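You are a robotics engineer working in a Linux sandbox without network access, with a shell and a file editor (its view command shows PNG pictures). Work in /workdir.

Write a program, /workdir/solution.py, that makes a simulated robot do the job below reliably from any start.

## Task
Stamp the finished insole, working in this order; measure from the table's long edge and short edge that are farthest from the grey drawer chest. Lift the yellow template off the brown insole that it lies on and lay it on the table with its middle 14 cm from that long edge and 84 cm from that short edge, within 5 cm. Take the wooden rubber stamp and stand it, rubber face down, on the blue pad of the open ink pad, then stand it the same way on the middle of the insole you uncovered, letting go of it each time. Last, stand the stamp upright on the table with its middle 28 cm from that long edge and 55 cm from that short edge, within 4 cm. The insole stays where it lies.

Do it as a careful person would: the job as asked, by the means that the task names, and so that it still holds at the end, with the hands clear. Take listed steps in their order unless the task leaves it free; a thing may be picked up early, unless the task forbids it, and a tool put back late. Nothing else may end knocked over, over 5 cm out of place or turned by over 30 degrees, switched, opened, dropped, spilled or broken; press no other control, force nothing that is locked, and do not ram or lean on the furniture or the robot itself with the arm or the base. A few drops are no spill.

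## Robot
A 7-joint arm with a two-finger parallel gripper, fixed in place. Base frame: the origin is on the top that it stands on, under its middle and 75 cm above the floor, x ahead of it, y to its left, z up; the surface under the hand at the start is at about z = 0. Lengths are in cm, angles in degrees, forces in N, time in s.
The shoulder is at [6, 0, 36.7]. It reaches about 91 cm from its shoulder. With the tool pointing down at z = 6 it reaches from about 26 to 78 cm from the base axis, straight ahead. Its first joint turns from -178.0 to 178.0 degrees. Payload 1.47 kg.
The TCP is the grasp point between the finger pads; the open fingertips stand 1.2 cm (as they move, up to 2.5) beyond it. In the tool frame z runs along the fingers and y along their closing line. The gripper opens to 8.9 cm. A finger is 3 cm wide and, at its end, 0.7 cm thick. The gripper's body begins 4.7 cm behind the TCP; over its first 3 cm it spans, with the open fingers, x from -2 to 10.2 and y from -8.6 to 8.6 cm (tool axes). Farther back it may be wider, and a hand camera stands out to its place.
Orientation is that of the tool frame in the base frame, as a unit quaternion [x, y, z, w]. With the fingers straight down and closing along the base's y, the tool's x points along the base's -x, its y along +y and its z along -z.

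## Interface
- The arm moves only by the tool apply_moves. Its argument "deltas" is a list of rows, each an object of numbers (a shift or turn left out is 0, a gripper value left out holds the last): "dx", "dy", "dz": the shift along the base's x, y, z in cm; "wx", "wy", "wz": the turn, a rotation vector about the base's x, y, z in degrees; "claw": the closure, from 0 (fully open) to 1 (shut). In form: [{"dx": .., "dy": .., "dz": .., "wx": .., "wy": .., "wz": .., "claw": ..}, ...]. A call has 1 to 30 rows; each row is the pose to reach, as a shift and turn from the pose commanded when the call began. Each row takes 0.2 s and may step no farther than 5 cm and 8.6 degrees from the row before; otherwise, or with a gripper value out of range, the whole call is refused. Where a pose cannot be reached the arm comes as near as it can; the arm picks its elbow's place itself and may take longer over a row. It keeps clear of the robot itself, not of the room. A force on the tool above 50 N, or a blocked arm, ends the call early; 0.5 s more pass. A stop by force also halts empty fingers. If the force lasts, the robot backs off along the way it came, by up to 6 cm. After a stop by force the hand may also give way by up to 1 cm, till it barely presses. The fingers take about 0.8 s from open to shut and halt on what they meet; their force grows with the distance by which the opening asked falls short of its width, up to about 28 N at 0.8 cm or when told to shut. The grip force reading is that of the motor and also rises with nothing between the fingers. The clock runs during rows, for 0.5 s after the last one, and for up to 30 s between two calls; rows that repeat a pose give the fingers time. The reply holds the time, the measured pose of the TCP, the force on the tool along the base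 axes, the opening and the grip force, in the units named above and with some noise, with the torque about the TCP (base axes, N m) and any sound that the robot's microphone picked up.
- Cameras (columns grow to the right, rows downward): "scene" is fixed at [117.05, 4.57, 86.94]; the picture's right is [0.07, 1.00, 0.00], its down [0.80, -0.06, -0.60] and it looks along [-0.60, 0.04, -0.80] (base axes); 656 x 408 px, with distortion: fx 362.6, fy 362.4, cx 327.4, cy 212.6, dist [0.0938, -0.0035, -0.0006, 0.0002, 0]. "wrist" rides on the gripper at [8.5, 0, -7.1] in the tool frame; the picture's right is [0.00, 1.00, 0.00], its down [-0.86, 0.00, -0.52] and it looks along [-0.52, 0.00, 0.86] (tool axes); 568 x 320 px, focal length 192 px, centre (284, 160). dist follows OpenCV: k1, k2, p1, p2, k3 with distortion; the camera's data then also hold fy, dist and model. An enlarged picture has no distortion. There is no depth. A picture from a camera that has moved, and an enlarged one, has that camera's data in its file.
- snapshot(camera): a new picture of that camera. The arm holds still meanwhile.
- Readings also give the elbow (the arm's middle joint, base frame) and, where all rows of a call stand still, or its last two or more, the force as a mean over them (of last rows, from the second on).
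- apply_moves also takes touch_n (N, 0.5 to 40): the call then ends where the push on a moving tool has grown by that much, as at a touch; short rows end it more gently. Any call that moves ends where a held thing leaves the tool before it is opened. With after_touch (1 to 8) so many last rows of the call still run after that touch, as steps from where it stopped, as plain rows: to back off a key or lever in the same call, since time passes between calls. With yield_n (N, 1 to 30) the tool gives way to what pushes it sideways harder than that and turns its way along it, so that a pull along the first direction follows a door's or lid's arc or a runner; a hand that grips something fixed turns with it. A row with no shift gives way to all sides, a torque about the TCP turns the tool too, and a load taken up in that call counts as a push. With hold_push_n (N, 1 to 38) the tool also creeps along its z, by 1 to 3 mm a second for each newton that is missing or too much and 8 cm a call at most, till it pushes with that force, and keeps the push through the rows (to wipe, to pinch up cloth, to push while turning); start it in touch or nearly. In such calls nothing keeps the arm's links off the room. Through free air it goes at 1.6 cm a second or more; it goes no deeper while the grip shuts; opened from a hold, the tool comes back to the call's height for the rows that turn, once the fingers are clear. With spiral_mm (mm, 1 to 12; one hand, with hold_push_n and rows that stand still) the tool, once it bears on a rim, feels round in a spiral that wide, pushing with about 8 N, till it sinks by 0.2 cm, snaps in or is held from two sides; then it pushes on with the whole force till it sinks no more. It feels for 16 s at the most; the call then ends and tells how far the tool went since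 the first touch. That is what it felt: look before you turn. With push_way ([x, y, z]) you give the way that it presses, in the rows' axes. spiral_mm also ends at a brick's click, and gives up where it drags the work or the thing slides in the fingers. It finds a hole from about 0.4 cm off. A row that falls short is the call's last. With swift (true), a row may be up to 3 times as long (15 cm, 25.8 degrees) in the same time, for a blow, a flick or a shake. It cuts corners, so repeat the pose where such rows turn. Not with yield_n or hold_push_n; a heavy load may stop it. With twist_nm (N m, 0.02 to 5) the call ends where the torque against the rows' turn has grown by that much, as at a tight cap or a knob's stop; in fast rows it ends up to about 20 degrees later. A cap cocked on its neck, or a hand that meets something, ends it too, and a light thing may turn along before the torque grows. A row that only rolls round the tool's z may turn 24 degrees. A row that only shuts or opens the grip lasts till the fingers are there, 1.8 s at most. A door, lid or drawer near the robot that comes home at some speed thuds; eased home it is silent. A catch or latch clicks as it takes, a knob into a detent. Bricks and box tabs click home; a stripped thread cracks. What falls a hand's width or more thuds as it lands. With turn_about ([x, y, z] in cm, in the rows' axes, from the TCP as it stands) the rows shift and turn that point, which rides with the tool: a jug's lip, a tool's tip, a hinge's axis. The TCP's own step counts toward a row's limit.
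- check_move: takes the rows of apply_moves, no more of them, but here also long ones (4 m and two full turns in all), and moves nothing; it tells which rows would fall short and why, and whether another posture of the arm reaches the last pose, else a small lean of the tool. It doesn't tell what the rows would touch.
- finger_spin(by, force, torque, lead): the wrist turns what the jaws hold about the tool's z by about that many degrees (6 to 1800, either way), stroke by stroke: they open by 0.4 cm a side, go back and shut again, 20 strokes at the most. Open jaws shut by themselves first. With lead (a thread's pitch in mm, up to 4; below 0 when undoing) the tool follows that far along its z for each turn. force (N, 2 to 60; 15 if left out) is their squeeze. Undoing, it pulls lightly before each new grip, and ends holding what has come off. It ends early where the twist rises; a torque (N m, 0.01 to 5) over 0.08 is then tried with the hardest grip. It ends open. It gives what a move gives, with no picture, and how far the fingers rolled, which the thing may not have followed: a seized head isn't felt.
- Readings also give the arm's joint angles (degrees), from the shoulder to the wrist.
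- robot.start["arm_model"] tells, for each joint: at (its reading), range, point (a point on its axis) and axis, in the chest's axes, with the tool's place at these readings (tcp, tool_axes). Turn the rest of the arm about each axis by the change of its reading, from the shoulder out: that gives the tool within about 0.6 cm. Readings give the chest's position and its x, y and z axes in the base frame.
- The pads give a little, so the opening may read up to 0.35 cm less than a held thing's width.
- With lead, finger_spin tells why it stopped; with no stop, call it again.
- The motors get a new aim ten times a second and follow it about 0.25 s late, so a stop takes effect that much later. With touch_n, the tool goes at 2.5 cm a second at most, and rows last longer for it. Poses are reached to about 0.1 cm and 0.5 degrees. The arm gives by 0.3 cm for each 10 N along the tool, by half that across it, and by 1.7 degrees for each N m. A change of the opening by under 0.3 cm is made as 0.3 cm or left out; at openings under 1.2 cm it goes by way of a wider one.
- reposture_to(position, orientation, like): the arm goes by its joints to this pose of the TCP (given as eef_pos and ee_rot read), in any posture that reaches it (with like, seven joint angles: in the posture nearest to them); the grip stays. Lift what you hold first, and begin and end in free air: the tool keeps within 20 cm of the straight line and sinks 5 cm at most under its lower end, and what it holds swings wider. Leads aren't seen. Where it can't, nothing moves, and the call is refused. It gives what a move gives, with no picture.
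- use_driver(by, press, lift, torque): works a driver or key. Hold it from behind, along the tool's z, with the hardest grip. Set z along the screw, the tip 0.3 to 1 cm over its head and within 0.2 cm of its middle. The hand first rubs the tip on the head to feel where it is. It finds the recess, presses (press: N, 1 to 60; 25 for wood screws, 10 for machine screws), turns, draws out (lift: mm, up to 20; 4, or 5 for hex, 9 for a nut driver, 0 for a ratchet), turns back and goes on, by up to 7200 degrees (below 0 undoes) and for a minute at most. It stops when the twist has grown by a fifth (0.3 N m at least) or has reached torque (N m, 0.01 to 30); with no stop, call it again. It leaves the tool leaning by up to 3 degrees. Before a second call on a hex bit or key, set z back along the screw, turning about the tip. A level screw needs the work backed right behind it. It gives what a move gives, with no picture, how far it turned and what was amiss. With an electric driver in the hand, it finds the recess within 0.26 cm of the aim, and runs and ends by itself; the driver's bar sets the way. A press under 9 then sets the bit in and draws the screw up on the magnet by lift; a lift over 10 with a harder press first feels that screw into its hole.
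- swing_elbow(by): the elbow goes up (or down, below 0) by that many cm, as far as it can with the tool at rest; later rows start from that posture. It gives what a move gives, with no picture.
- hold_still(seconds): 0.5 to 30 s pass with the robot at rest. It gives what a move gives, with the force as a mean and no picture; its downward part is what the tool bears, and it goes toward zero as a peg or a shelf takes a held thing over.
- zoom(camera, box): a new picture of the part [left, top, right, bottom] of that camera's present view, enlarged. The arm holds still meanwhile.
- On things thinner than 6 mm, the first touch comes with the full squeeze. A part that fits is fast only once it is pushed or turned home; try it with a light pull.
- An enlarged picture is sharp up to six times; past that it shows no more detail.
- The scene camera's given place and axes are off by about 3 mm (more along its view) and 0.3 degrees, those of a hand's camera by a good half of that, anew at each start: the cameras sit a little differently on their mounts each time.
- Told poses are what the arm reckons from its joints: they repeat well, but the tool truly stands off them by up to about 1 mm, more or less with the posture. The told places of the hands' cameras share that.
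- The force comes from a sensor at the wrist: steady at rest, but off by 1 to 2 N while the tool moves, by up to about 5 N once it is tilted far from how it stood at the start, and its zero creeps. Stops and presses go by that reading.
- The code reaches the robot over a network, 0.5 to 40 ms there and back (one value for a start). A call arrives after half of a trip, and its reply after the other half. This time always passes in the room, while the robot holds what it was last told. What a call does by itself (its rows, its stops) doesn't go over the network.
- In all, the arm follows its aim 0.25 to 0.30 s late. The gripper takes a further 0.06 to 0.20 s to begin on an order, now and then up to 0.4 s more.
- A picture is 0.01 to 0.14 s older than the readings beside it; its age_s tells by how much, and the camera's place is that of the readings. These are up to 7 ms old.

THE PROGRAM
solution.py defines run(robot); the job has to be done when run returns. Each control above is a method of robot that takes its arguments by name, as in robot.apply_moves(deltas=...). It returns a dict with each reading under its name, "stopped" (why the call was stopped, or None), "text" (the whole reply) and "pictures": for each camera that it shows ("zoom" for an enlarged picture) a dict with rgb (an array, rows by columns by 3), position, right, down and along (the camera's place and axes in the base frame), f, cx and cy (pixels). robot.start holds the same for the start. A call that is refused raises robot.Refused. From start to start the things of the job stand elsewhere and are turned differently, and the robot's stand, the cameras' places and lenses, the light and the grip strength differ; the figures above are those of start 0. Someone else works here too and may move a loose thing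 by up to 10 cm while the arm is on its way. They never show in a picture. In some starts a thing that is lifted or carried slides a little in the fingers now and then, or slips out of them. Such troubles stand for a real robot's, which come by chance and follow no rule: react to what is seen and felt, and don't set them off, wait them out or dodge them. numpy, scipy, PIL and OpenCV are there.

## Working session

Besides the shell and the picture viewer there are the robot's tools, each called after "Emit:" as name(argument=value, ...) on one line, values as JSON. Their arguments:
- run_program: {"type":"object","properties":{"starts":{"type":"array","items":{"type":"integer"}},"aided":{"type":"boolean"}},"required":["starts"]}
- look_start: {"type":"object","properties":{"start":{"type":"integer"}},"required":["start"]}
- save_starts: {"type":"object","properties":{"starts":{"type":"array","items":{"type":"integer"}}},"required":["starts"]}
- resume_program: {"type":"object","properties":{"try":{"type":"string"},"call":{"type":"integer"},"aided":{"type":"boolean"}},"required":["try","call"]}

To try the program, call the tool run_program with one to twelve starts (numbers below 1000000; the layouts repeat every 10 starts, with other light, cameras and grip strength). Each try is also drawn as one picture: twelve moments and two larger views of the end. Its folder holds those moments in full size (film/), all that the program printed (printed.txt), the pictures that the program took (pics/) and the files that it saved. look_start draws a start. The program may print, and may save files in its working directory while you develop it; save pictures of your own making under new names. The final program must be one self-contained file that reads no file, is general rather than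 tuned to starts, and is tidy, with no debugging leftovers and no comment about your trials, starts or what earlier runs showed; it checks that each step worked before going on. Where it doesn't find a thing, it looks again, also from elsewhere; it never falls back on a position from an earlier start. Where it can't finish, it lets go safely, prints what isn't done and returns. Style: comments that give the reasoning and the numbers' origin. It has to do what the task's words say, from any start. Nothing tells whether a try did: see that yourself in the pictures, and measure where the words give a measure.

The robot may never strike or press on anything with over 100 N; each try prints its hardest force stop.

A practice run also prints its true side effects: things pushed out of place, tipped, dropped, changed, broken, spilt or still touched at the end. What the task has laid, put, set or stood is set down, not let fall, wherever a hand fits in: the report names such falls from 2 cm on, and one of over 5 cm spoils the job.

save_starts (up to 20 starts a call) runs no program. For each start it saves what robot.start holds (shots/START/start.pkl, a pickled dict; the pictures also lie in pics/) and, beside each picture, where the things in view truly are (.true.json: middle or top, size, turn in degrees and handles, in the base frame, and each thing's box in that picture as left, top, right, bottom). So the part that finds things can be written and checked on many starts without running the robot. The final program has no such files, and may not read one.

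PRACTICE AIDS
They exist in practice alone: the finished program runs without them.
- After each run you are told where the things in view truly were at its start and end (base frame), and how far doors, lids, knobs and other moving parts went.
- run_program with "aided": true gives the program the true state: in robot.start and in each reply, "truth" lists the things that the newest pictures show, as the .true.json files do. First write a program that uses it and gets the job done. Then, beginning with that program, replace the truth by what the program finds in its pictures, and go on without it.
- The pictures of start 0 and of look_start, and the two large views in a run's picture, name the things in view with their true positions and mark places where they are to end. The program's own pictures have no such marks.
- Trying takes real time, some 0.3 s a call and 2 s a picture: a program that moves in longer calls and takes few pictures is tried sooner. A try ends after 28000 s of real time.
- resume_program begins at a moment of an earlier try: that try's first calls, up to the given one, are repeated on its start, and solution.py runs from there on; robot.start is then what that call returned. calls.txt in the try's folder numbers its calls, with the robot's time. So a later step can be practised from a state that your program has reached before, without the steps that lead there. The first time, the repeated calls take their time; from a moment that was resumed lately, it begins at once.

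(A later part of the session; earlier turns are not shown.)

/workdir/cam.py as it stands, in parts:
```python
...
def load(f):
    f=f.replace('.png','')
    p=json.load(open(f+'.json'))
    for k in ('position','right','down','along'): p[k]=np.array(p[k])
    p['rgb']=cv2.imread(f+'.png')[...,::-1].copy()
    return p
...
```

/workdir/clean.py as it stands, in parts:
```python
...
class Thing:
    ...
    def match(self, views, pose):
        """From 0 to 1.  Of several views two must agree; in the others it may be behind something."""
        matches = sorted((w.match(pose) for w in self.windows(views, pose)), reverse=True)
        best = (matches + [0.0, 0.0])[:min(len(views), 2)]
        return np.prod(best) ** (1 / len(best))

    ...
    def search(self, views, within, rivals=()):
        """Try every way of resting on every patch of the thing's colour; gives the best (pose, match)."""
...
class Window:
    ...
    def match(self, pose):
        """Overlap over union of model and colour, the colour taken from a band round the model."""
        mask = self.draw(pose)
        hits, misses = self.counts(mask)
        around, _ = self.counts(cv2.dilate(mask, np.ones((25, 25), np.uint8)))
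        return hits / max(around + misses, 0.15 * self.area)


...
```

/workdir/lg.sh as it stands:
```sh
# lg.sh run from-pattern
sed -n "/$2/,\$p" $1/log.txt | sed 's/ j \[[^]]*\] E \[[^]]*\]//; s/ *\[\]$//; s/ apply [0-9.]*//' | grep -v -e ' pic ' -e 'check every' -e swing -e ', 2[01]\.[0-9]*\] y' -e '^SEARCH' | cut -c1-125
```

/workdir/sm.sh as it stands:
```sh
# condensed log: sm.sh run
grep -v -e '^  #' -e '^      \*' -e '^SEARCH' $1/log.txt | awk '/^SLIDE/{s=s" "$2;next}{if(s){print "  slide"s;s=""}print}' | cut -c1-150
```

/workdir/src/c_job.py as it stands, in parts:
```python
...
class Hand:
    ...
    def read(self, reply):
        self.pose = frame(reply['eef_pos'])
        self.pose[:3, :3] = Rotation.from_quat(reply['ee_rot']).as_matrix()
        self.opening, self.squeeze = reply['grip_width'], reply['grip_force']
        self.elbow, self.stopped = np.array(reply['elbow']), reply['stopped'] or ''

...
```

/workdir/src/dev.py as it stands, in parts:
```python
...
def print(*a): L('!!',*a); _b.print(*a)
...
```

```bash
cd /workdir && cat > t_cue.py <<'EOF'
import re,sys,glob,numpy as np
rows=[]
for f in sorted(glob.glob('runs/01[2-9]_*/log.txt')+glob.glob('runs/02*/log.txt')):
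    T={};last=None;hold=None;name=None
    for ln in open(f):
        m=re.match(r'\s+\* (er stamp|template) \[([^\]]*)\] (\S+) (\S+)',ln)
        if m: T[m[1]]=(np.array(m[2].split(),float),float(m[3]),float(m[4]) if m[4]!='None' else 0); continue
        m=re.match(r'\s+#(\d+) apply \S+ \[([^\]]*)\] y(\S+) l(\S+) F \[([^\]]*)\] w (\S+) (\S+)',ln)
        if m: last=dict(n=m[1],p=np.array(eval(m[2])),y=float(m[3]),F=np.array(eval(m[5])),w=float(m[6]),g=float(m[7])); 
        if ln.startswith('UPDATE'): 
            n=ln.split("'")[1]
            if n in('stamp','template'): name=n
            hold=None
        if ln.startswith('TAKE (True'):
            k='er stamp' if name=='stamp' else 'template'
            if k in T: hold=dict(l=last,T=T[k],k=k,i=0,F=last['F'])
        if ln.startswith('!!'): hold=None
        if ln.startswith('SLIDE') and hold:
            s=float(ln.split()[1]); t=T[hold['k']]
            dz=(t[0][2]-last['p'][2])-(hold['T'][0][2]-hold['l']['p'][2])
            rows.append((f[5:-8],last['n'],hold['k'],hold['i'],dz,t[2]-hold['T'][2],s,last['w']-hold['l']['w'],*(last['F']-hold['l']['F']),hold['T'][2]))
            hold['i']+=1
S=[r for r in rows if r[2]=='er stamp' and r[-1]<15]
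firm=[r for r in S if abs(r[4])<0.3 and abs(r[5])<4]
a=np.array([r[6:11] for r in firm]); print(len(firm),'firm: slide, dw, dF pct')
for q in(50,90,99,100): print(q,np.percentile(abs(a),q,axis=0).round(2))
print([ (r[0],r[1],r[3],round(r[7],2)) for r in firm if abs(r[7])>0.03][:40])
print('slid:')
for r in S:
    if not(abs(r[4])<0.3 and abs(r[5])<4): print(r[0],r[1],r[3],np.round(r[4:11],2))
EOF
python3 t_cue.py
```

```text
666 firm: slide, dw, dF pct
50 [0.09 0.   0.2  0.2  0.7 ]
90 [0.26 0.   0.5  0.5  1.1 ]
99 [0.38 0.05 0.94 0.94 2.5 ]
100 [0.46 0.08 1.3  1.3  2.9 ]
[('012_start27', '184', 0, -0.05), ('012_start27', '186', 1, -0.05), ('012_start27', '188', 2, -0.05), ('012_start27', '190', 3, -0.05), ('012_start27', '192', 4, -0.05), ('012_start27', '194', 5, -0.05), ('015_start25', '188', 2, -0.03), ('015_start30', '166', 2, -0.04), ('015_start30', '168', 3, -0.04), ('015_start32', '113', 5, -0.04), ('016_start25', '164', 3, -0.05), ('016_start25', '166', 4, -0.05), ('016_start25', '168', 5, -0.05), ('016_start26', '188', 5, -0.04), ('016_start27', '68', 2, -0.04), ('016_start27', '70', 3, -0.04), ('016_start27', '72', 4, -0.04), ('016_start27', '74', 5, -0.04), ('016_start27', '76', 6, -0.04), ('016_start27', '78', 7, -0.04), ('016_start27', '80', 8, -0.04), ('016_start28', '219', 0, -0.04), ('016_start28', '221', 1, -0.04), ('016_start28', '223', 2, -0.04), ('016_start28', '225', 3, -0.04), ('016_start28', '227', 4, -0.04), ('016_start28', '229', 5, -0.04), ('017_start26', '145', 0, -0.05), ('017_start26', '147', 1, -0.05), ('017_start26', '149', 2, -0.05), ('017_start26', '151', 3, -0.05), ('017_start26', '153', 4, -0.05), ('017_start26', '155', 5, -0.05), ('018_start29', '216', 1, -0.04), ('018_start29', '219', 2, -0.04), ('018_start29', '221', 3, -0.04), ('018_start29',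 '223', 4, -0.04), ('018_start29', '225', 5, -0.04), ('019_start30', '340', 1, -0.08), ('019_start30', '342', 2, -0.08)]
slid:
012_start27 75 0 [-0.69  1.    0.43  0.    0.1  -0.1  -1.1 ]
012_start27 151 1 [ 0.08  5.    0.29  0.    0.    0.3  -1.4 ]
012_start27 153 2 [ 0.55  6.    0.72 -0.05  0.   -0.2  -0.9 ]
015_start25 119 0 [-1.01 -1.    0.18  0.    0.2   0.1  -1.  ]
015_start25 121 1 [-1.06  0.    0.19 -0.05 -0.2  -0.9   0.1 ]
015_start25 123 2 [-1.04 -1.    0.2  -0.05 -0.1  -0.4   2.1 ]
015_start25 125 3 [-1.01 -1.    0.2  -0.05 -0.6  -1.9   3.  ]
015_start25 166 0 [-1.61  1.    1.02 -0.06 -0.1  -0.6  -0.7 ]
015_start28 129 0 [-2.59  0.    0.34 -0.15 -0.9  -0.1   2.7 ]
015_start28 131 1 [-2.61  1.    0.61 -0.15  2.2   0.7   4.  ]
015_start29 155 5 [-0.02 -4.    0.13  0.    0.5   0.   -0.2 ]
015_start30 103 1 [-0.85 15.    0.2   0.   -0.8   0.3  -1.1 ]
015_start30 105 2 [-1.73 31.    0.27  0.   -0.7  -0.5  -1.7 ]
015_start30 107 3 [-2.4  46.    0.27  0.   -0.8  -1.5  -1.8 ]
015_start30 265 5 [ 0.   -4.    0.13  0.    0.3   0.   -0.6 ]
016_start20 100 1 [-1.74 -1.    0.19 -0.15  0.    0.4  -0.6 ]
016_start22 65 0 [-0.47  1.    0.19  0.    0.4   0.   -0.4 ]
016_start22 67 1 [-0.46  1.    0.19  0.    0.3   0.   -0.4 ]
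016_start22 69 2 [-0.48  1.    0.2   0.    0.4  -0.3  -0.3 ]
016_start22 71 3 [-0.48  1.    0.39  0.    0.5   0.7  -0.8 ]
016_start22 73 4 [-0.41  1.    0.53  0.    0.3   0.1  -0.6 ]
016_start24 168 5 [ 0.   -4.    0.07  0.   -0.9  -1.2  -2.  ]
016_start25 140 0 [-1.35 -1.    0.59  0.    0.2   0.3  -0.6 ]
016_start30 162 1 [-0.82 14.    0.15  0.    0.2  -0.5  -1.  ]
016_start30 164 2 [-1.74 30.    0.26  0.    0.   -1.   -1.5 ]
016_start30 166 3 [-2.37 46.    0.32  0.   -0.4  -2.   -1.5 ]
016_start30 168 4 [-3.17 64.    0.19  0.   -0.4  -2.5  -1.8 ]
016_start30 171 5 [-3.58 80.    0.32  0.   -0.9  -3.   -1.9 ]
016_start30 173 6 [-3.79 95.    0.45  0.   -1.4  -3.1  -1.9 ]
017_start20 199 0 [-1.16 -1.    0.2   0.   -0.1   0.1  -0.7 ]
017_start20 227 4 [ 0.02 -4.    0.18  0.    0.1   0.1  -1.1 ]
017_start26 87 1 [-1.59  5.    0.79  0.05  0.1  -0.5  -1.  ]
017_start28 81 0 [-2.28  7.    1.09  0.05 -0.5  -0.3  -0.8 ]
017_start28 227 5 [ 0.1  -4.    0.09  0.    0.2   0.3  -0.7 ]
017_start30 91 2 [-2.14  2.    0.63 -0.07 -0.1  -0.6  -1.  ]
017_start30 162 7 [-0.02  4.    0.19  0.   -0.1  -0.6  -0.5 ]
017_start30 187 0 [-3.03  1.    1.19 -0.32  0.2  -0.2  -0.8 ]
018_start29 88 7 [-2.11  0.    1.16  0.08  0.   -0.7  -0.6 ]
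018_start32 65 0 [-0.52  2.    0.21  0.    0.2   0.1  -1.  ]
018_start32 149 0 [-1.8   1.    0.53  0.   -0.4  -0.1  -1.1 ]
018_start32 151 1 [-3.06  0.    0.94 -0.24 -0.2   0.   -0.8 ]
018_start32 221 0 [-1.43 -1.    0.6   0.    0.1   0.1  -0.6 ]
019_start21 108 1 [-1.55  1.    0.51  0.06  0.2  -0.4   1.2 ]
019_start21 113 2 [-1.55  1.    0.39  0.06  0.   -0.4  -0.3 ]
019_start21 122 3 [-2.35 -1.    0.8  -0.08  0.1  -0.1  -0.6 ]
019_start21 163 2 [-2.62 -1.    0.85 -0.2  -0.2   0.5   0.3 ]
019_start23 84 9 [-1.49 19.    0.52 -0.08  1.7   0.6   1.8 ]
019_start23 86 10 [-1.56 18.    0.52 -0.08  2.    0.6   4.3 ]
019_start23 109 0 [-0.95  0.    0.47 -0.05 -0.6  -0.9  -0.4 ]
019_start23 111 1 [-1.01  1.    0.47 -0.05 -0.6  -1.1  -0.2 ]
019_start23 113 2 [-0.93  1.    0.55 -0.05  0.   -0.4  -0.3 ]
019_start23 147 3 [-2.91  7.    1.05 -0.3  -0.1   0.5   1.9 ]
019_start24 228 7 [-2.76  7.    0.59 -0.16  0.4   0.8  -0.1 ]
019_start24 269 1 [-0.01  4.    0.09  0.   -0.3   0.   -0.7 ]
019_start24 296 1 [-1.71  1.    0.81  0.    0.   -1.5   2.1 ]
019_start30 95 6 [-1.74  3.    0.7  -0.07  0.4  -0.7  -0.6 ]
019_start30 274 1 [-2.42  4.    1.07 -0.07  0.    0.1   1.1 ]
019_start33 85 9 [-1.48  4.    0.81  0.08 -0.5   1.5  -1.  ]
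019_start33 156 2 [-2.05 14.    1.42 -0.07  0.7  -1.6   2.2 ]
019_start33 219 5 [ 0.09 -4.    0.13  0.    0.    0.   -0.7 ]
```

```bash
cd /workdir && cat >> t_cue.py <<'EOF'
print('=====')
import itertools
for kind in('er stamp','template'):
    D=[];W=[]
    R=[r for r in rows if r[2]==kind]
    for a,b in zip(R,R[1:]):
        if b[3]==a[3]+1 and abs(b[4])<0.3 and abs(b[5])<4 and abs(a[4])<0.3: D.append((np.array(b[8:11])-a[8:11],b[0],b[1]))
    first=None
    for r in R:
        if r[3]==0: first=r
        elif abs(r[4])<0.3 and abs(r[5])<4 and r[6]<0.4: W.append((round(r[7]-first[7],2),np.array(r[8:11])-first[8:11]))
    d=np.array([x[0] for x in D]); print(kind,len(d),'consecutive',np.percentile(abs(d),[50,90,99,100],axis=0).round(1).tolist())
    print(' z up',sorted([(round(x[0][2],1),x[1],x[2]) for x in D])[-6:])
    import collections; print(' dw',sorted(collections.Counter(abs(w[0]) for w in W).items()))
    print(' vs first z',np.percentile([w[1][2] for w in W],[0,1,10,50,90,99,100]).round(1))
EOF
python3 t_cue.py | sed -n '/=====/,$p'; sh sm.sh runs/019_start24 | head -90
```

```text
=====
er stamp 537 consecutive [[0.2, 0.2, 0.2], [0.4, 0.4, 0.5], [0.7, 0.7, 0.9], [1.1, 0.9, 1.4]]
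 z up [(np.float64(0.8), '017_start30', '152'), (np.float64(0.8), '018_start23', '67'), (np.float64(0.8), '019_start30', '88'), (np.float64(0.9), '016_start28', '137'), (np.float64(0.9), '016_start28', '225'), (np.float64(1.4), '016_start28', '145')]
 dw [(0.0, 507), (0.03, 4), (0.04, 15), (0.05, 3), (0.08, 4)]
 vs first z [-0.7 -0.6 -0.3  0.1  0.4  0.8  1.1]
template 54 consecutive [[0.2, 0.2, 0.2], [0.4, 0.5, 0.5], [0.6, 0.5, 0.7], [0.6, 0.6, 0.7]]
 z up [(np.float64(0.3), '019_start24', '180'), (np.float64(0.4), '019_start21', '32'), (np.float64(0.5), '017_start22', '33'), (np.float64(0.5), '017_start30', '54'), (np.float64(0.6), '018_start21', '32'), (np.float64(0.7), '016_start24', '47')]
 dw [(0.0, 55)]
 vs first z [-0.6 -0.5 -0.2  0.   0.4  0.7  0.8]
SURVEY (array([114.77,  34.12]), '[30.63 21.41  0.57] ypr[108.   0.   0.] tilt 0')
UPDATE ('template', '[42.65 23.51  1.14] ypr[108.   2.  -6.] tilt 6', 0.95)
PLAN ('[40.4 29.4  2.5] y284 l6', '[30.63 21.41  0.57] ypr[108.   0.   0.] tilt 0')
MATCH ('template', 0.93)
TAKE (True, '[42.67 23.53  1.18] ypr[108.   2.  -6.] tilt 6')
  slide 0.57
!! The template slid in the fingers.
UPDATE ('template', '[42.85 23.5   1.13] ypr[108.   2.  -5.] tilt 6', 0.96)
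PLAN ('[40.6 29.4  2.5] y284 l6', '[30.63 21.41  0.57] ypr[108.   0.   0.] tilt 0')
MATCH ('template', 0.94)
TAKE (True, '[42.85 23.55  1.26] ypr[108.   2.  -5.] tilt 6')
  slide 0.43
!! The template slid in the fingers.
UPDATE ('template', '[42.99 23.54  1.08] ypr[108.   2.  -5.] tilt 5', 0.96)
PLAN ('[40.7 29.4  2.4] y285 l5', '[30.63 21.41  0.57] ypr[108.   0.   0.] tilt 0')
MATCH ('template', 0.95)
TAKE (True, '[42.96 23.6   1.21] ypr[108.   2.  -5.] tilt 5')
  slide 0.57
!! The template slid in the fingers.
UPDATE ('template', '[43.12 23.46  1.14] ypr[109.   2.  -5.] tilt 5', 0.96)
PLAN ('[40.8 29.3  2.4] y285 l5', '[30.63 21.41  0.57] ypr[108.   0.   0.] tilt 0')
MATCH ('template', 0.93)
TAKE (True, '[43.12 23.52  1.24] ypr[109.   2.  -5.] tilt 5')
!! The template slipped out of the fingers.
UPDATE ('template', '[43.27 23.44  1.07] ypr[112.   2.  -5.] tilt 5', 0.97)
PLAN ('[40.7 29.2  2.4] y288 l5', '[30.63 21.41  0.57] ypr[108.   0.   0.] tilt 0')
MATCH ('template', 0.95)
TAKE (True, '[43.29 23.45  1.28] ypr[112.   2.  -5.] tilt 5')
  slide 0.41
!! The template slid in the fingers.
UPDATE ('template', '[43.42 23.42  1.08] ypr[112.   2.  -5.] tilt 5', 0.97)
PLAN ('[40.9 29.2  2.4] y288 l5', '[30.63 21.41  0.57] ypr[108.   0.   0.] tilt 0')
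MATCH ('template', 0.93)
TAKE (True, '[43.4  23.48  1.29] ypr[112.   2.  -5.] tilt 5')
!! The template slipped out of the fingers.
UPDATE ('template', '[44.17 23.64  1.12] ypr[108.   2.  -5.] tilt 6', 0.96)
PLAN ('[41.9 29.5  2.5] y285 l6', '[30.63 21.41  0.57] ypr[108.   0.   0.] tilt 0')
MATCH ('template', 0.94)
TAKE (True, '[44.2  23.64  1.07] ypr[108.   2.  -5.] tilt 6')
  slide 0.48
!! The template slid in the fingers.
UPDATE ('template', '[44.34 23.75  1.1 ] ypr[109.   2.  -4.] tilt 5', 0.95)
PLAN ('[42.1 29.6  2.4] y285 l5', '[30.63 21.41  0.57] ypr[108.   0.   0.] tilt 0')
MATCH ('template', 0.94)
TAKE (True, '[44.33 23.67  1.27] ypr[109.   2.  -4.] tilt 5')
!! The template slipped out of the fingers.
UPDATE ('template', '[44.96 23.9   0.96] ypr[107.   1.  -4.] tilt 4', 0.98)
PLAN ('[42.9 29.8  2.4] y283 l4', '[30.63 21.41  0.57] ypr[108.   0.   0.] tilt 0')
MATCH ('template', 0.95)
TAKE (True, '[44.96 23.9   1.05] ypr[107.   1.  -4.] tilt 4')
  slide 0.08 0.08 0.08 0.08 0.08
UPDATE ('template', '[30.61 21.39  0.62] ypr[107.   0.  -0.] tilt 0', 0.98)
BRING ('done', 'template', np.float64(0.28))
FIND_INSOLE [48.02 18.94  0.8 ] ypr[91.  0.  0.] tilt 0
UPDATE ('stamp', '[77.11  7.51  3.89] ypr[-0.  0.  2.] tilt 2', 0.93)
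PLAN ('[77.2  7.4  6.2] y160 l15', '[45.82 -2.97  5.27] ypr[-95.  -0.  -0.] tilt 0')
MATCH ('stamp', 0.91)
TAKE (True, '[77.08  7.49  3.9 ] ypr[-0.  0.  2.] tilt 2')
  slide 0.00
MATCH ('ink pad', 0.0)
MATCH ('insole', 0.0)
  slide 0.07
MATCH ('insole', 0.0)
  slide 0.07
MATCH ('insole', 0.0)
  slide 0.10 0.10 0.10 0.10
MATCH ('insole', 0.0)
INJECT drop [52.2  6.1  7.1] insole
  slide 0.59
!! The stamp slid in the fingers.
  slide 0.08
MATCH ('insole', 0.0)
  slide 0.08
MATCH ('insole', 0.0)
  slide 0.08
MATCH ('insole', 0.0)
  slide 0.11
MATCH ('ink pad', 0.65)
!! The ink pad has moved.
  slide 0.09
MATCH ('insole', 0.0)
  slide 0.00
MATCH ('insole', 0.0)
UPDATE ('stamp', '[44.91 -4.94  5.19] ypr[-92.  -4.   0.] tilt 4', 0.8)
UPDATE ('ink pad', '[45.79 -3.64  1.41] ypr[82. -0.  0.] tilt 0', 0.73)
PLAN ('[44.9 -4.7  7.5] y180 l0', '[45.79 -3.65  5.26] ypr[-98.   0.  -0.] tilt 0')
MATCH ('stamp', 0.9)
TAKE (True, '[44.91 -4.84  5.19] ypr[-92.  -4.   0.] tilt 4')
  slide 0.13 0.09
UPDATE ('stamp', '[45.91 -3.35  5.26] ypr[-103.    0.   -0.] tilt 0', 0.8)
```

```bash
cd /workdir && sh lg.sh runs/019_start24 'SURVEY' | head -120; for r in runs/01[2-9]_*; do echo $r $(grep -c 'template slid' $r/log.txt) $(grep -c 'template slipped' $r/log.txt); done | awk '$2+$3>0'
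```

```text
SURVEY (array([114.77,  34.12]), '[30.63 21.41  0.57] ypr[108.   0.   0.] tilt 0')
UPDATE ('template', '[42.65 23.51  1.14] ypr[108.   2.  -6.] tilt 6', 0.95)
  #20 check would fall short: row 5, 6, 7, 8, 9, 10, 11, 12, 13 (row 5: joint 7 at its end (1 is at the shoulder); short by 0
PLAN ('[40.4 29.4  2.5] y284 l6', '[30.63 21.41  0.57] ypr[108.   0.   0.] tilt 0')
  #24 [39.82, 29.42, 8.38] y284 l6 F [-0.2, 0.2, 0.2] w 8.88 0.0
MATCH ('template', 0.93)
  #26 [40.49, 29.46, 2.62] y284 l6 F [0.1, 0.0, 0.1] w 8.88 0.0
  #27 [40.44, 29.43, 2.61] y284 l6 F [0.0, 0.3, 0.4] w 6.96 21.7
TAKE (True, '[42.67 23.53  1.18] ypr[108.   2.  -6.] tilt 6')
  #29 [40.47, 29.44, 5.99] y284 l6 F [0.2, 0.1, -0.5] w 6.76 21.1
      * template [42.8 23.8  3.7] -72.0 6
SLIDE 0.57
!! The template slid in the fingers.
  #31 [40.41, 29.41, 2.9] y284 l6 F [-0.6, 0.1, 0.9] w 6.68 20.1  stopped in row 13: the force on the tool changed by as much
      * template [42.7 23.7  1.1] -72.0 7
  #32 [40.45, 29.43, 2.9] y284 l6 F [-0.6, -0.2, 1.4] w 6.68 20.4  stopped in row 2: the force on the tool changed by as much
  #33 [40.45, 29.43, 2.89] y284 l6 F [0.0, -0.1, 0.1] w 8.88 0.1
      * template [42.8 23.7  1. ] -72.0 8
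  #34 [39.82, 29.44, 8.84] y284 l6 F [-0.4, 0.0, 0.0] w 8.88 0.0
UPDATE ('template', '[42.85 23.5   1.13] ypr[108.   2.  -5.] tilt 6', 0.96)
  #39 check would fall short: row 5, 6, 7, 8, 9, 10, 11, 12, 13 (row 5: joint 7 at its end (1 is at the shoulder); short by 0
PLAN ('[40.6 29.4  2.5] y284 l6', '[30.63 21.41  0.57] ypr[108.   0.   0.] tilt 0')
  #43 [40.07, 29.39, 8.44] y284 l5 F [0.0, 0.0, 0.1] w 8.88 0.1
MATCH ('template', 0.94)
  #45 [40.61, 29.51, 2.6] y284 l5 F [0.2, -0.2, 0.3] w 8.88 0.0
  #46 [40.62, 29.49, 2.6] y284 l6 F [0.0, -0.1, 0.1] w 6.96 22.0
TAKE (True, '[42.85 23.55  1.26] ypr[108.   2.  -5.] tilt 6')
  #48 [40.58, 29.51, 5.93] y284 l6 F [0.1, -0.2, -0.2] w 6.8 18.9
      * template [42.9 23.8  3.9] -72.0 6
SLIDE 0.43
!! The template slid in the fingers.
  #50 [40.63, 29.49, 3.04] y284 l6 F [0.0, -0.2, 0.0] w 6.8 18.6  stopped in row 12: the force on the tool changed by as much
      * template [42.9 23.8  1.2] -72.0 7
  #51 [40.61, 29.52, 2.75] y284 l6 F [-0.1, 0.1, 0.3] w 6.8 18.6  stopped in row 4: the force on the tool changed by as much 
  #52 [40.63, 29.53, 2.75] y284 l5 F [-0.2, -0.1, 0.2] w 8.88 0.1
      * template [42.9 23.8  1. ] -72.0 8
  #53 [40.08, 29.51, 8.68] y284 l5 F [0.0, 0.3, 0.0] w 8.88 0.1
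UPDATE ('template', '[42.99 23.54  1.08] ypr[108.   2.  -5.] tilt 5', 0.96)
  #59 check would fall short: row 5, 6, 7, 8, 9, 10, 11, 12, 13 (row 5: joint 7 at its end (1 is at the shoulder); short by 0
PLAN ('[40.7 29.4  2.4] y285 l5', '[30.63 21.41  0.57] ypr[108.   0.   0.] tilt 0')
  #63 [40.3, 29.52, 8.32] y285 l5 F [0.1, 0.1, 0.0] w 8.88 0.1
MATCH ('template', 0.95)
  #65 [40.7, 29.43, 2.6] y284 l5 F [0.3, -0.1, 0.3] w 8.88 0.1
  #66 [40.71, 29.46, 2.62] y284 l5 F [-0.1, 0.1, 0.4] w 6.96 22.0
TAKE (True, '[42.96 23.6   1.21] ypr[108.   2.  -5.] tilt 5')
  #68 [40.73, 29.41, 5.97] y284 l5 F [-0.2, -0.1, -0.4] w 6.8 18.7
      * template [43.  23.8  3.8] -71.0 5
SLIDE 0.57
!! The template slid in the fingers.
  #70 [40.77, 29.49, 3.28] y284 l5 F [0.3, 0.3, -0.1] w 6.8 17.3  stopped in row 11: the force on the tool changed by as much
      * template [43.1 23.8  1.3] -71.0 5
  #71 [40.7, 29.35, 2.75] y284 l5 F [-0.4, -0.4, 1.8] w 6.8 18.5  stopped in row 4: the force on the tool changed by as much 
      * template [43.  23.7  1.1] -72.0 7
  #72 [40.66, 29.44, 2.75] y284 l5 F [0.0, 0.0, 0.3] w 8.88 0.1
      * template [43.  23.7  1. ] -72.0 8
  #73 [40.21, 29.37, 8.71] y284 l5 F [0.2, -0.2, 0.5] w 8.88 0.0
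UPDATE ('template', '[43.12 23.46  1.14] ypr[109.   2.  -5.] tilt 5', 0.96)
  #79 check would fall short: row 5, 6, 7, 8, 9, 10, 11, 12, 13 (row 5: joint 7 at its end (1 is at the shoulder); short by 0
PLAN ('[40.8 29.3  2.4] y285 l5', '[30.63 21.41  0.57] ypr[108.   0.   0.] tilt 0')
  #83 [40.3, 29.45, 8.43] y285 l5 F [-0.3, 0.0, 0.1] w 8.88 0.1
MATCH ('template', 0.93)
  #85 [40.81, 29.35, 2.47] y285 l5 F [0.0, 0.0, 0.3] w 8.88 0.2
  #86 [40.84, 29.38, 2.56] y285 l6 F [0.1, 0.1, 0.3] w 7.04 21.4
TAKE (True, '[43.12 23.52  1.24] ypr[109.   2.  -5.] tilt 5')
  #88 [40.74, 29.29, 5.04] y285 l6 F [-0.7, -0.5, -0.1] w 3.64 2.5  stopped in row 3: the held thing left the tool; the comma
      * template [43.2 23.7  1.1] -69.0 8
!! The template slipped out of the fingers.
  #89 [40.71, 29.28, 5.04] y285 l6 F [0.5, -0.5, 0.0] w 8.88 0.1
  #90 [40.11, 29.33, 10.97] y285 l6 F [-0.2, -0.1, 0.3] w 8.88 0.1
UPDATE ('template', '[43.27 23.44  1.07] ypr[112.   2.  -5.] tilt 5', 0.97)
  #95 check would fall short: row 5, 6, 7, 8, 9, 10, 11, 12, 13 (row 5: joint 7 at its end (1 is at the shoulder); short by 0
PLAN ('[40.7 29.2  2.4] y288 l5', '[30.63 21.41  0.57] ypr[108.   0.   0.] tilt 0')
  #99 [40.26, 29.22, 8.41] y288 l5 F [0.1, 0.1, 0.0] w 8.88 0.0
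MATCH ('template', 0.95)
  #101 [40.76, 29.2, 2.59] y288 l5 F [-0.1, -0.3, 0.2] w 8.88 0.1
  #102 [40.73, 29.19, 2.66] y288 l5 F [-0.2, 0.0, 0.5] w 6.92 21.0
TAKE (True, '[43.29 23.45  1.28] ypr[112.   2.  -5.] tilt 5')
  #104 [40.66, 29.15, 5.91] y288 l5 F [-0.1, -0.2, -0.5] w 6.8 19.4
      * template [43.2 23.7  3.9] -69.0 5
SLIDE 0.41
!! The template slid in the fingers.
  #106 [40.72, 29.15, 2.89] y288 l5 F [-0.2, 0.0, 0.1] w 6.8 19.1  stopped in row 12: the force on the tool changed by as muc
      * template [43.3 23.7  1.2] -69.0 7
  #107 [40.76, 29.18, 2.75] y288 l5 F [-0.4, -0.3, 0.5] w 6.8 19.1  stopped in row 3: the force on the tool changed by as muc
  #108 [40.75, 29.18, 2.74] y288 l5 F [-0.3, -0.2, 0.1] w 8.88 0.1
      * template [43.3 23.7  1.1] -69.0 8
  #109 [40.22, 29.15, 8.76] y288 l5 F [0.2, 0.0, 0.6] w 8.88 0.1
UPDATE ('template', '[43.42 23.42  1.08] ypr[112.   2.  -5.] tilt 5', 0.97)
  #114 check would fall short: row 5, 6, 7, 8, 9, 10, 11, 12, 13 (row 5: joint 7 at its end (1 is at the shoulder); short by 
PLAN ('[40.9 29.2  2.4] y288 l5', '[30.63 21.41  0.57] ypr[108.   0.   0.] tilt 0')
  #118 [40.38, 29.14, 8.38] y287 l5 F [-0.3, -0.2, 0.1] w 8.88 0.1
MATCH ('template', 0.93)
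  #120 [40.78, 29.32, 2.7] y288 l5 F [0.0, 0.0, 0.3] w 8.88 0.0
  #121 [40.79, 29.32, 2.72] y288 l5 F [0.1, 0.3, 0.5] w 6.92 22.1
TAKE (True, '[43.4  23.48  1.29] ypr[112.   2.  -5.] tilt 5')
  #123 [40.8, 29.27, 5.95] y288 l5 F [0.1, -0.5, 0.2] w 0.0 13.3  stopped in row 3: the held thing left the tool; the command
      * template [44.1 23.9  1.1] -72.0 8
!! The template slipped out of the fingers.
  #124 [40.78, 29.26, 5.93] y288 l5 F [-0.3, -0.2, -0.1] w 8.88 0.2
  #125 [40.27, 29.18, 11.96] y288 l5 F [0.0, -0.1, -0.2] w 8.88 0.1
UPDATE ('template', '[44.17 23.64  1.12] ypr[108.   2.  -5.] tilt 6', 0.96)
  #130 check would fall short: row 5, 6, 7, 8, 9, 10, 11, 12, 13 (row 5: joint 7 at its end (1 is at the shoulder); short by 
PLAN ('[41.9 29.5  2.5] y285 l6', '[30.63 21.41  0.57] ypr[108.   0.   0.] tilt 0')
  #134 [41.31, 29.57, 8.4] y284 l6 F [0.2, -0.6, -0.1] w 8.88 0.0
MATCH ('template', 0.94)
  #136 [41.93, 29.44, 2.4] y285 l6 F [0.0, 0.1, 0.3] w 8.88 0.0
  #137 [41.95, 29.46, 2.43] y285 l6 F [0.0, -0.1, 0.4] w 7.12 22.4
TAKE (True, '[44.2  23.64  1.07] ypr[108.   2.  -5.] tilt 6')
  #139 [41.93, 29.47, 5.97] y285 l5 F [0.0, -0.1, -0.3] w 6.8 21.1
      * template [44.2 24.   3.9] -71.0 7
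SLIDE 0.48
!! The template slid in the fingers.
  #141 [41.99, 29.52, 2.84] y285 l6 F [0.1, 0.0, 0.9] w 6.8 21.5  stopped in row 13: the force on the tool changed by as much
      * template [44.3 24.   1.1] -72.0 8
  #142 [41.98, 29.47, 2.84] y285 l6 F [-0.1, 0.2, 0.9] w 6.8 21.3  stopped in row 2: the force on the tool changed by as much
  #143 [41.98, 29.47, 2.83] y285 l6 F [-0.4, 0.2, 0.5] w 8.88 0.0
  #144 [41.29, 29.43, 8.84] y285 l5 F [0.0, 0.0, 0.0] w 8.88 0.1
UPDATE ('template', '[44.34 23.75  1.1 ] ypr[109.   2.  -4.] tilt 5', 0.95)
  #150 check would fall short: row 5, 6, 7, 8, 9, 10, 11, 12, 13 (row 5: joint 7 at its end (1 is at the shoulder); short by 
PLAN ('[42.1 29.6  2.4] y285 l5', '[30.63 21.41  0.57] ypr[108.   0.   0.] tilt 0')
runs/012_start27 0 1
runs/015_start25 2 0
runs/015_start28 2 2
runs/015_start31 1 1
runs/016_start24 0 1
runs/016_start26 1 2
runs/016_start28 2 3
runs/016_start30 2 0
runs/017_start20 0 1
runs/017_start26 1 0
runs/017_start30 0 1
runs/019_start24 5 3
runs/019_start30 0 1
```

```bash
cd /workdir && cat > t_tg.py <<'EOF'
import re,sys,glob,pickle,numpy as np
from scipy.spatial.transform import Rotation as R
out=[]
for f in sorted(glob.glob(sys.argv[1] if len(sys.argv)>1 else 'runs/01[2-9]_*/log.txt')):
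    L=open(f).read().split('\n'); T=None;name=None
    for i,ln in enumerate(L):
        m=re.match(r'\s+\* template \[([^\]]*)\] (\S+) (\S+)',ln)
        if m: T=(np.array(m[1].split(),float),float(m[2]),m[3])
        if ln.startswith('UPDATE'):
            n=ln.split("'")[1]
            if n in('stamp','template'): name=n
        if ln.startswith('TAKE (True') and name=='template' and T:
            k=int(L[i+1].split()[-1]) if ' pic ' in L[i+1] else None
            if k is None: continue
            d=pickle.load(open(f.replace('log.txt','d%03d_pic.pkl'%k),'rb'))
            M=R.from_quat(d['q']).as_matrix(); p=np.array(d['p']); w=d['w']
            reach=np.interp(w,[2.6,4.5,5.8,7.1,8.1,8.9],[2.53,2.38,2.18,1.87,1.55,1.24])
            tips=sorted((p+M@[0,s*w/2,reach])[2] for s in(-1,1))
            yaw=np.radians(T[1]+180); e=np.array([np.cos(yaw),np.sin(yaw)]); n=np.array([-e[1],e[0]])
            tip=p+M@[0,0,reach]; rel=tip[:2]-T[0][:2]
            dy=(np.degrees(np.arctan2(M[1,1],M[0,1]))-90-T[1]+90)%180-90
            rest='\n'.join(L[i+1:i+40]); rest=rest.split('UPDATE')[0]
            m=re.search(r'apply \S+ \[([^\]]*)\].* w (\S+) (\S+)',rest); p2=np.array(eval(m[1]))
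            m2=re.search(r'\* template \[([^\]]*)\]',rest); c2=np.array(m2[1].split(),float) if m2 else T[0]
            sl=re.findall(r'SLIDE (\S+)',rest)
            print(f[5:-8],'tips %.2f %.2f along %.2f dyaw %+.0f tilt %s w %.2f->%s g %s sag %.2f'%(*tips,rel@e,dy,T[2],w,m[2],m[3],(c2-T[0])[2]-(p2-p)[2]),' '.join(sl),'SLIP' if 'slipped' in rest else '')
EOF
python3 t_tg.py
```

```text
012_start24 tips 0.31 0.94 along 6.08 dyaw -4 tilt 7 w 6.96->6.84 g 19.2 sag -0.57 0.36 0.36 0.36 0.36 
012_start27 tips 0.45 1.00 along 6.43 dyaw -4 tilt 7 w 6.89->6.77 g 23.8 sag -0.14 0.16 0.16 0.16 SLIP
012_start27 tips 0.30 0.37 along 6.30 dyaw -4 tilt 2 w 7.00->6.77 g 27.7 sag -0.38 0.23 0.24 
015_start25 tips 0.33 1.26 along 6.16 dyaw -3 tilt 7 w 6.88->6.8 g 24.2 sag -0.19 0.08 0.08 0.08 0.50 
015_start25 tips 0.35 0.50 along 6.27 dyaw -4 tilt 2 w 6.91->6.8 g 21.8 sag -1.29 1.02 
015_start26 tips 0.40 1.27 along 6.09 dyaw -3 tilt 7 w 6.80->6.8 g 23.7 sag -0.01 0.16 0.11 0.16 0.16 0.16 
015_start28 tips 0.31 1.16 along 6.04 dyaw -4 tilt 8 w 6.89->6.8 g 22.0 sag -1.68 0.77 
015_start28 tips 0.31 1.11 along 6.02 dyaw -2 tilt 7 w 6.84->6.84 g 24.2 sag -0.07 0.09 SLIP
015_start28 tips 0.53 1.06 along 6.03 dyaw -3 tilt 7 w 6.80->0.0 g 13.4 sag -3.22  SLIP
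015_start28 tips 0.39 1.09 along 6.08 dyaw -3 tilt 7 w 6.80->6.8 g 24.5 sag 0.03 0.05 0.09 0.10 1.41 
015_start29 tips 0.15 1.18 along 6.19 dyaw -2 tilt 8 w 6.99->6.88 g 24.6 sag -0.15 0.24 0.24 0.24 0.24 0.24 
015_start30 tips 0.38 1.21 along 6.00 dyaw -3 tilt 8 w 6.90->6.75 g 21.7 sag -0.22 0.23 0.23 0.23 0.23 0.23 
015_start31 tips 0.32 1.01 along 6.23 dyaw -3 tilt 7 w 6.94->3.97 g 2.3 sag -3.54  SLIP
015_start31 tips 0.28 0.95 along 6.25 dyaw -3 tilt 8 w 7.04->6.72 g 19.6 sag -1.00 0.56 
015_start31 tips 0.38 0.99 along 6.12 dyaw -3 tilt 8 w 7.01->7.01 g 20.0 sag -0.11 0.00 0.08 0.08 0.08 0.11 
015_start32 tips 0.44 1.05 along 6.29 dyaw -4 tilt 7 w 6.83->6.83 g 27.4 sag -0.10 0.08 0.08 0.24 0.29 0.29 
015_start33 tips 0.23 0.95 along 6.08 dyaw -2 tilt 7 w 6.94->6.83 g 24.9 sag -0.43 0.24 0.31 0.39 0.24 0.31 
016_start20 tips 0.50 0.99 along 6.30 dyaw -3 tilt 7 w 6.84->6.84 g 26.0 sag -0.38 0.31 0.31 0.34 0.31 0.28 
016_start22 tips 0.35 1.16 along 6.21 dyaw -2 tilt 7 w 6.84->6.84 g 26.9 sag -0.01 0.08 0.08 0.08 0.08 0.08 
016_start24 tips 0.29 0.86 along 5.83 dyaw -4 tilt 8 w 7.12->0.0 g 13.1 sag -2.79  SLIP
016_start24 tips 0.63 0.91 along 6.00 dyaw -4 tilt 8 w 6.88->6.72 g 18.1 sag -0.06 0.22 0.22 0.22 0.22 0.22 
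016_start25 tips 0.25 1.13 along 6.29 dyaw -3 tilt 7 w 6.91->6.8 g 23.2 sag -0.31 0.18 0.16 0.22 0.22 0.22 
016_start26 tips 0.54 1.10 along 6.04 dyaw -2 tilt 7 w 6.80->6.8 g 22.4 sag -0.73 0.55 SLIP
016_start26 tips 0.66 1.10 along 6.09 dyaw -3 tilt 6 w 6.80->6.8 g 23.7 sag 0.05 0.24 SLIP
016_start26 tips 0.80 1.00 along 6.07 dyaw -4 tilt 6 w 6.80->6.71 g 22.3 sag -0.20 0.16 0.16 0.16 0.16 0.16 
016_start27 tips 0.35 1.07 along 6.36 dyaw -2 tilt 7 w 6.83->6.83 g 26.7 sag -0.00 0.11 0.11 0.11 0.11 0.11 
016_start28 tips 0.42 1.09 along 6.06 dyaw -3 tilt 7 w 6.75->1.32 g 2.3 sag -3.38  SLIP
016_start28 tips 0.41 0.94 along 6.11 dyaw -3 tilt 7 w 6.84->6.8 g 22.8 sag -1.16 0.43 
016_start28 tips 0.41 0.98 along 6.08 dyaw -3 tilt 7 w 6.84->6.71 g 0.0 sag -2.92 1.15 SLIP
016_start28 tips 0.38 1.01 along 6.14 dyaw -3 tilt 7 w 6.84->4.4 g 2.6 sag -3.34  SLIP
016_start28 tips 0.37 0.93 along 6.04 dyaw -3 tilt 7 w 6.89->6.84 g 24.5 sag -0.02 0.08 0.08 0.08 0.08 0.08 
016_start30 tips 0.19 1.06 along 5.87 dyaw -4 tilt 8 w 7.10->6.79 g 20.9 sag -0.84 0.62 
016_start30 tips 0.36 0.98 along 5.84 dyaw -3 tilt 7 w 6.94->6.79 g 17.8 sag -0.68 0.55 
016_start30 tips 0.25 1.05 along 6.04 dyaw -3 tilt 8 w 7.06->6.83 g 21.7 sag -0.36 0.24 0.31 0.28 0.28 0.31 
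017_start20 tips 0.51 1.07 along 6.35 dyaw -3 tilt 7 w 6.81->6.81 g 26.4 sag 0.01 0.08 0.08 0.08 0.08 0.08 SLIP
017_start20 tips 0.43 0.48 along 6.40 dyaw -4 tilt 2 w 6.87->6.87 g 27.2 sag -0.07 0.16 0.16 
017_start22 tips 0.45 1.06 along 6.12 dyaw -2 tilt 7 w 6.84->6.84 g 26.7 sag -0.03 0.08 0.08 0.16 0.08 0.08 
017_start25 tips 0.36 1.19 along 6.28 dyaw -3 tilt 7 w 6.85->6.85 g 25.0 sag -0.04 0.08 0.08 0.08 0.22 0.22 
017_start26 tips 0.27 1.04 along 6.02 dyaw -3 tilt 7 w 6.95->6.8 g 19.2 sag -1.34 0.72 
017_start26 tips 0.21 0.75 along 6.08 dyaw -4 tilt 9 w 7.24->7.13 g 21.6 sag -0.15 0.23 0.23 0.23 0.23 0.23 
017_start28 tips 0.35 1.07 along 6.06 dyaw -3 tilt 7 w 6.84->6.84 g 24.9 sag -0.10 0.16 0.16 0.16 0.16 0.16 
017_start30 tips 0.23 0.93 along 6.08 dyaw -3 tilt 7 w 7.06->3.59 g 2.1 sag -3.50  SLIP
017_start30 tips 0.57 1.09 along 5.92 dyaw -3 tilt 7 w 6.83->6.71 g 19.0 sag -0.03 0.26 0.22 0.22 0.28 0.29 
018_start21 tips 0.40 1.11 along 6.09 dyaw -3 tilt 7 w 6.83->6.83 g 27.6 sag -0.08 0.08 0.11 0.08 0.11 0.11 
018_start23 tips 0.36 1.04 along 6.34 dyaw -3 tilt 7 w 6.93->6.93 g 21.7 sag -0.09 0.16 0.16 0.16 0.16 0.16 
018_start29 tips 0.36 1.09 along 6.03 dyaw -4 tilt 8 w 6.95->6.88 g 25.9 sag -0.17 0.08 0.08 0.08 0.08 0.08 
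018_start32 tips 0.40 0.97 along 6.22 dyaw -4 tilt 7 w 6.89->6.8 g 24.7 sag -0.12 0.16 0.18 0.16 0.18 0.18 
018_start33 tips 0.56 1.05 along 6.18 dyaw -3 tilt 7 w 6.75->6.75 g 27.0 sag 0.00 0.08 0.08 0.08 0.11 0.18 
019_start21 tips 0.41 1.11 along 6.12 dyaw -2 tilt 7 w 6.89->6.89 g 27.0 sag 0.00 0.08 0.15 0.15 0.15 0.15 
019_start23 tips 0.38 1.17 along 6.21 dyaw -4 tilt 8 w 6.93->6.89 g 22.0 sag 0.03 0.11 0.11 0.08 0.08 0.16 
019_start24 tips 0.37 1.07 along 5.97 dyaw -4 tilt 8 w 6.96->6.76 g 21.1 sag -0.68 0.57 
019_start24 tips 0.39 1.02 along 6.11 dyaw -4 tilt 8 w 6.96->6.8 g 18.9 sag -0.43 0.43 
019_start24 tips 0.45 0.99 along 6.00 dyaw -4 tilt 8 w 6.96->6.8 g 18.7 sag -0.55 0.57 
019_start24 tips 0.37 1.00 along 6.00 dyaw -3 tilt 8 w 7.04->3.64 g 2.5 sag -2.38  SLIP
019_start24 tips 0.49 1.02 along 5.95 dyaw -3 tilt 8 w 6.92->6.8 g 19.4 sag -0.45 0.41 
019_start24 tips 0.54 1.09 along 6.09 dyaw -3 tilt 8 w 6.92->0.0 g 13.3 sag -3.23  SLIP
019_start24 tips 0.24 0.91 along 5.90 dyaw -3 tilt 8 w 7.12->6.8 g 21.1 sag -0.74 0.48 
019_start24 tips 0.50 1.05 along 5.94 dyaw -3 tilt 8 w 6.92->0.0 g 13.5 sag -3.23  SLIP
019_start24 tips 0.46 0.97 along 6.02 dyaw -3 tilt 7 w 6.88->6.88 g 21.9 sag 0.00 0.08 0.08 0.08 0.08 0.08 
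019_start30 tips 0.32 1.05 along 6.08 dyaw -4 tilt 8 w 6.98->6.75 g 21.2 sag -0.33 0.25 0.23 0.23 SLIP
019_start30 tips 0.35 0.41 along 5.96 dyaw -4 tilt 2 w 6.94->6.79 g 17.5 sag -0.33 0.17 0.16 
019_start33 tips 0.42 0.94 along 6.09 dyaw -3 tilt 7 w 6.86->6.86 g 26.7 sag 0.00 0.08 0.08 0.08 0.08 0.17 
```

```bash
cd /workdir && grep -n -A4 'TAKE (True' runs/019_start24/log.txt | grep ' pic ' | head -20; python3 - <<'EOF'
import pickle,numpy as np
from PIL import Image
import re
L=open('runs/019_start24/log.txt').read().split('\n')
ks=[int(L[i+1].split()[-1]) for i,l in enumerate(L) if l.startswith('TAKE (True')]
ims=[]
for k in (ks[6],ks[6]+1,ks[8],ks[8]+1):
    a=pickle.load(open('runs/019_start24/d%03d_pic.pkl'%k,'rb'))['pic']['rgb']
    ims.append(np.array(Image.fromarray(a[60:260,134:434]).resize((750,500),Image.LANCZOS)))
Image.fromarray(np.vstack([np.hstack(ims[:2]),np.hstack(ims[2:])])).save('view/tg.png')
EOF
for r in runs/0*; do [ -f $r/log.txt ] && echo ${r##*start} $(grep -m1 -o 'w [67]\.[0-9]* [12][0-9]\.[0-9]' $r/log.txt); done | awk 'NF>2{g[$1]=$4}END{for(k in g)print k,g[k]}' | sort -n | tr '\n' ';'
```

```text
40-  #28 pic 7
43-  #30 pic 8
68-  #47 pic 12
71-  #49 pic 13
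97-  #67 pic 17
100-  #69 pic 18
127-  #87 pic 22
149-  #103 pic 26
152-  #105 pic 27
177-  #122 pic 31
199-  #138 pic 35
202-  #140 pic 36
227-  #158 pic 40
250-  #175 pic 44
253-  #177 pic 45
304-  #209 pic 56
307-  #211 pic 57
420-  #266 pic 76
423-  #268 pic 77
459-  #290 pic 84
20 27.1;21 26.6;22 27.2;23 22.5;24 21.7;25 24.5;26 22.8;27 26.5;28 24.8;29 27.5;30 21.2;31 20.9;32 27.2;33 27.0;
```

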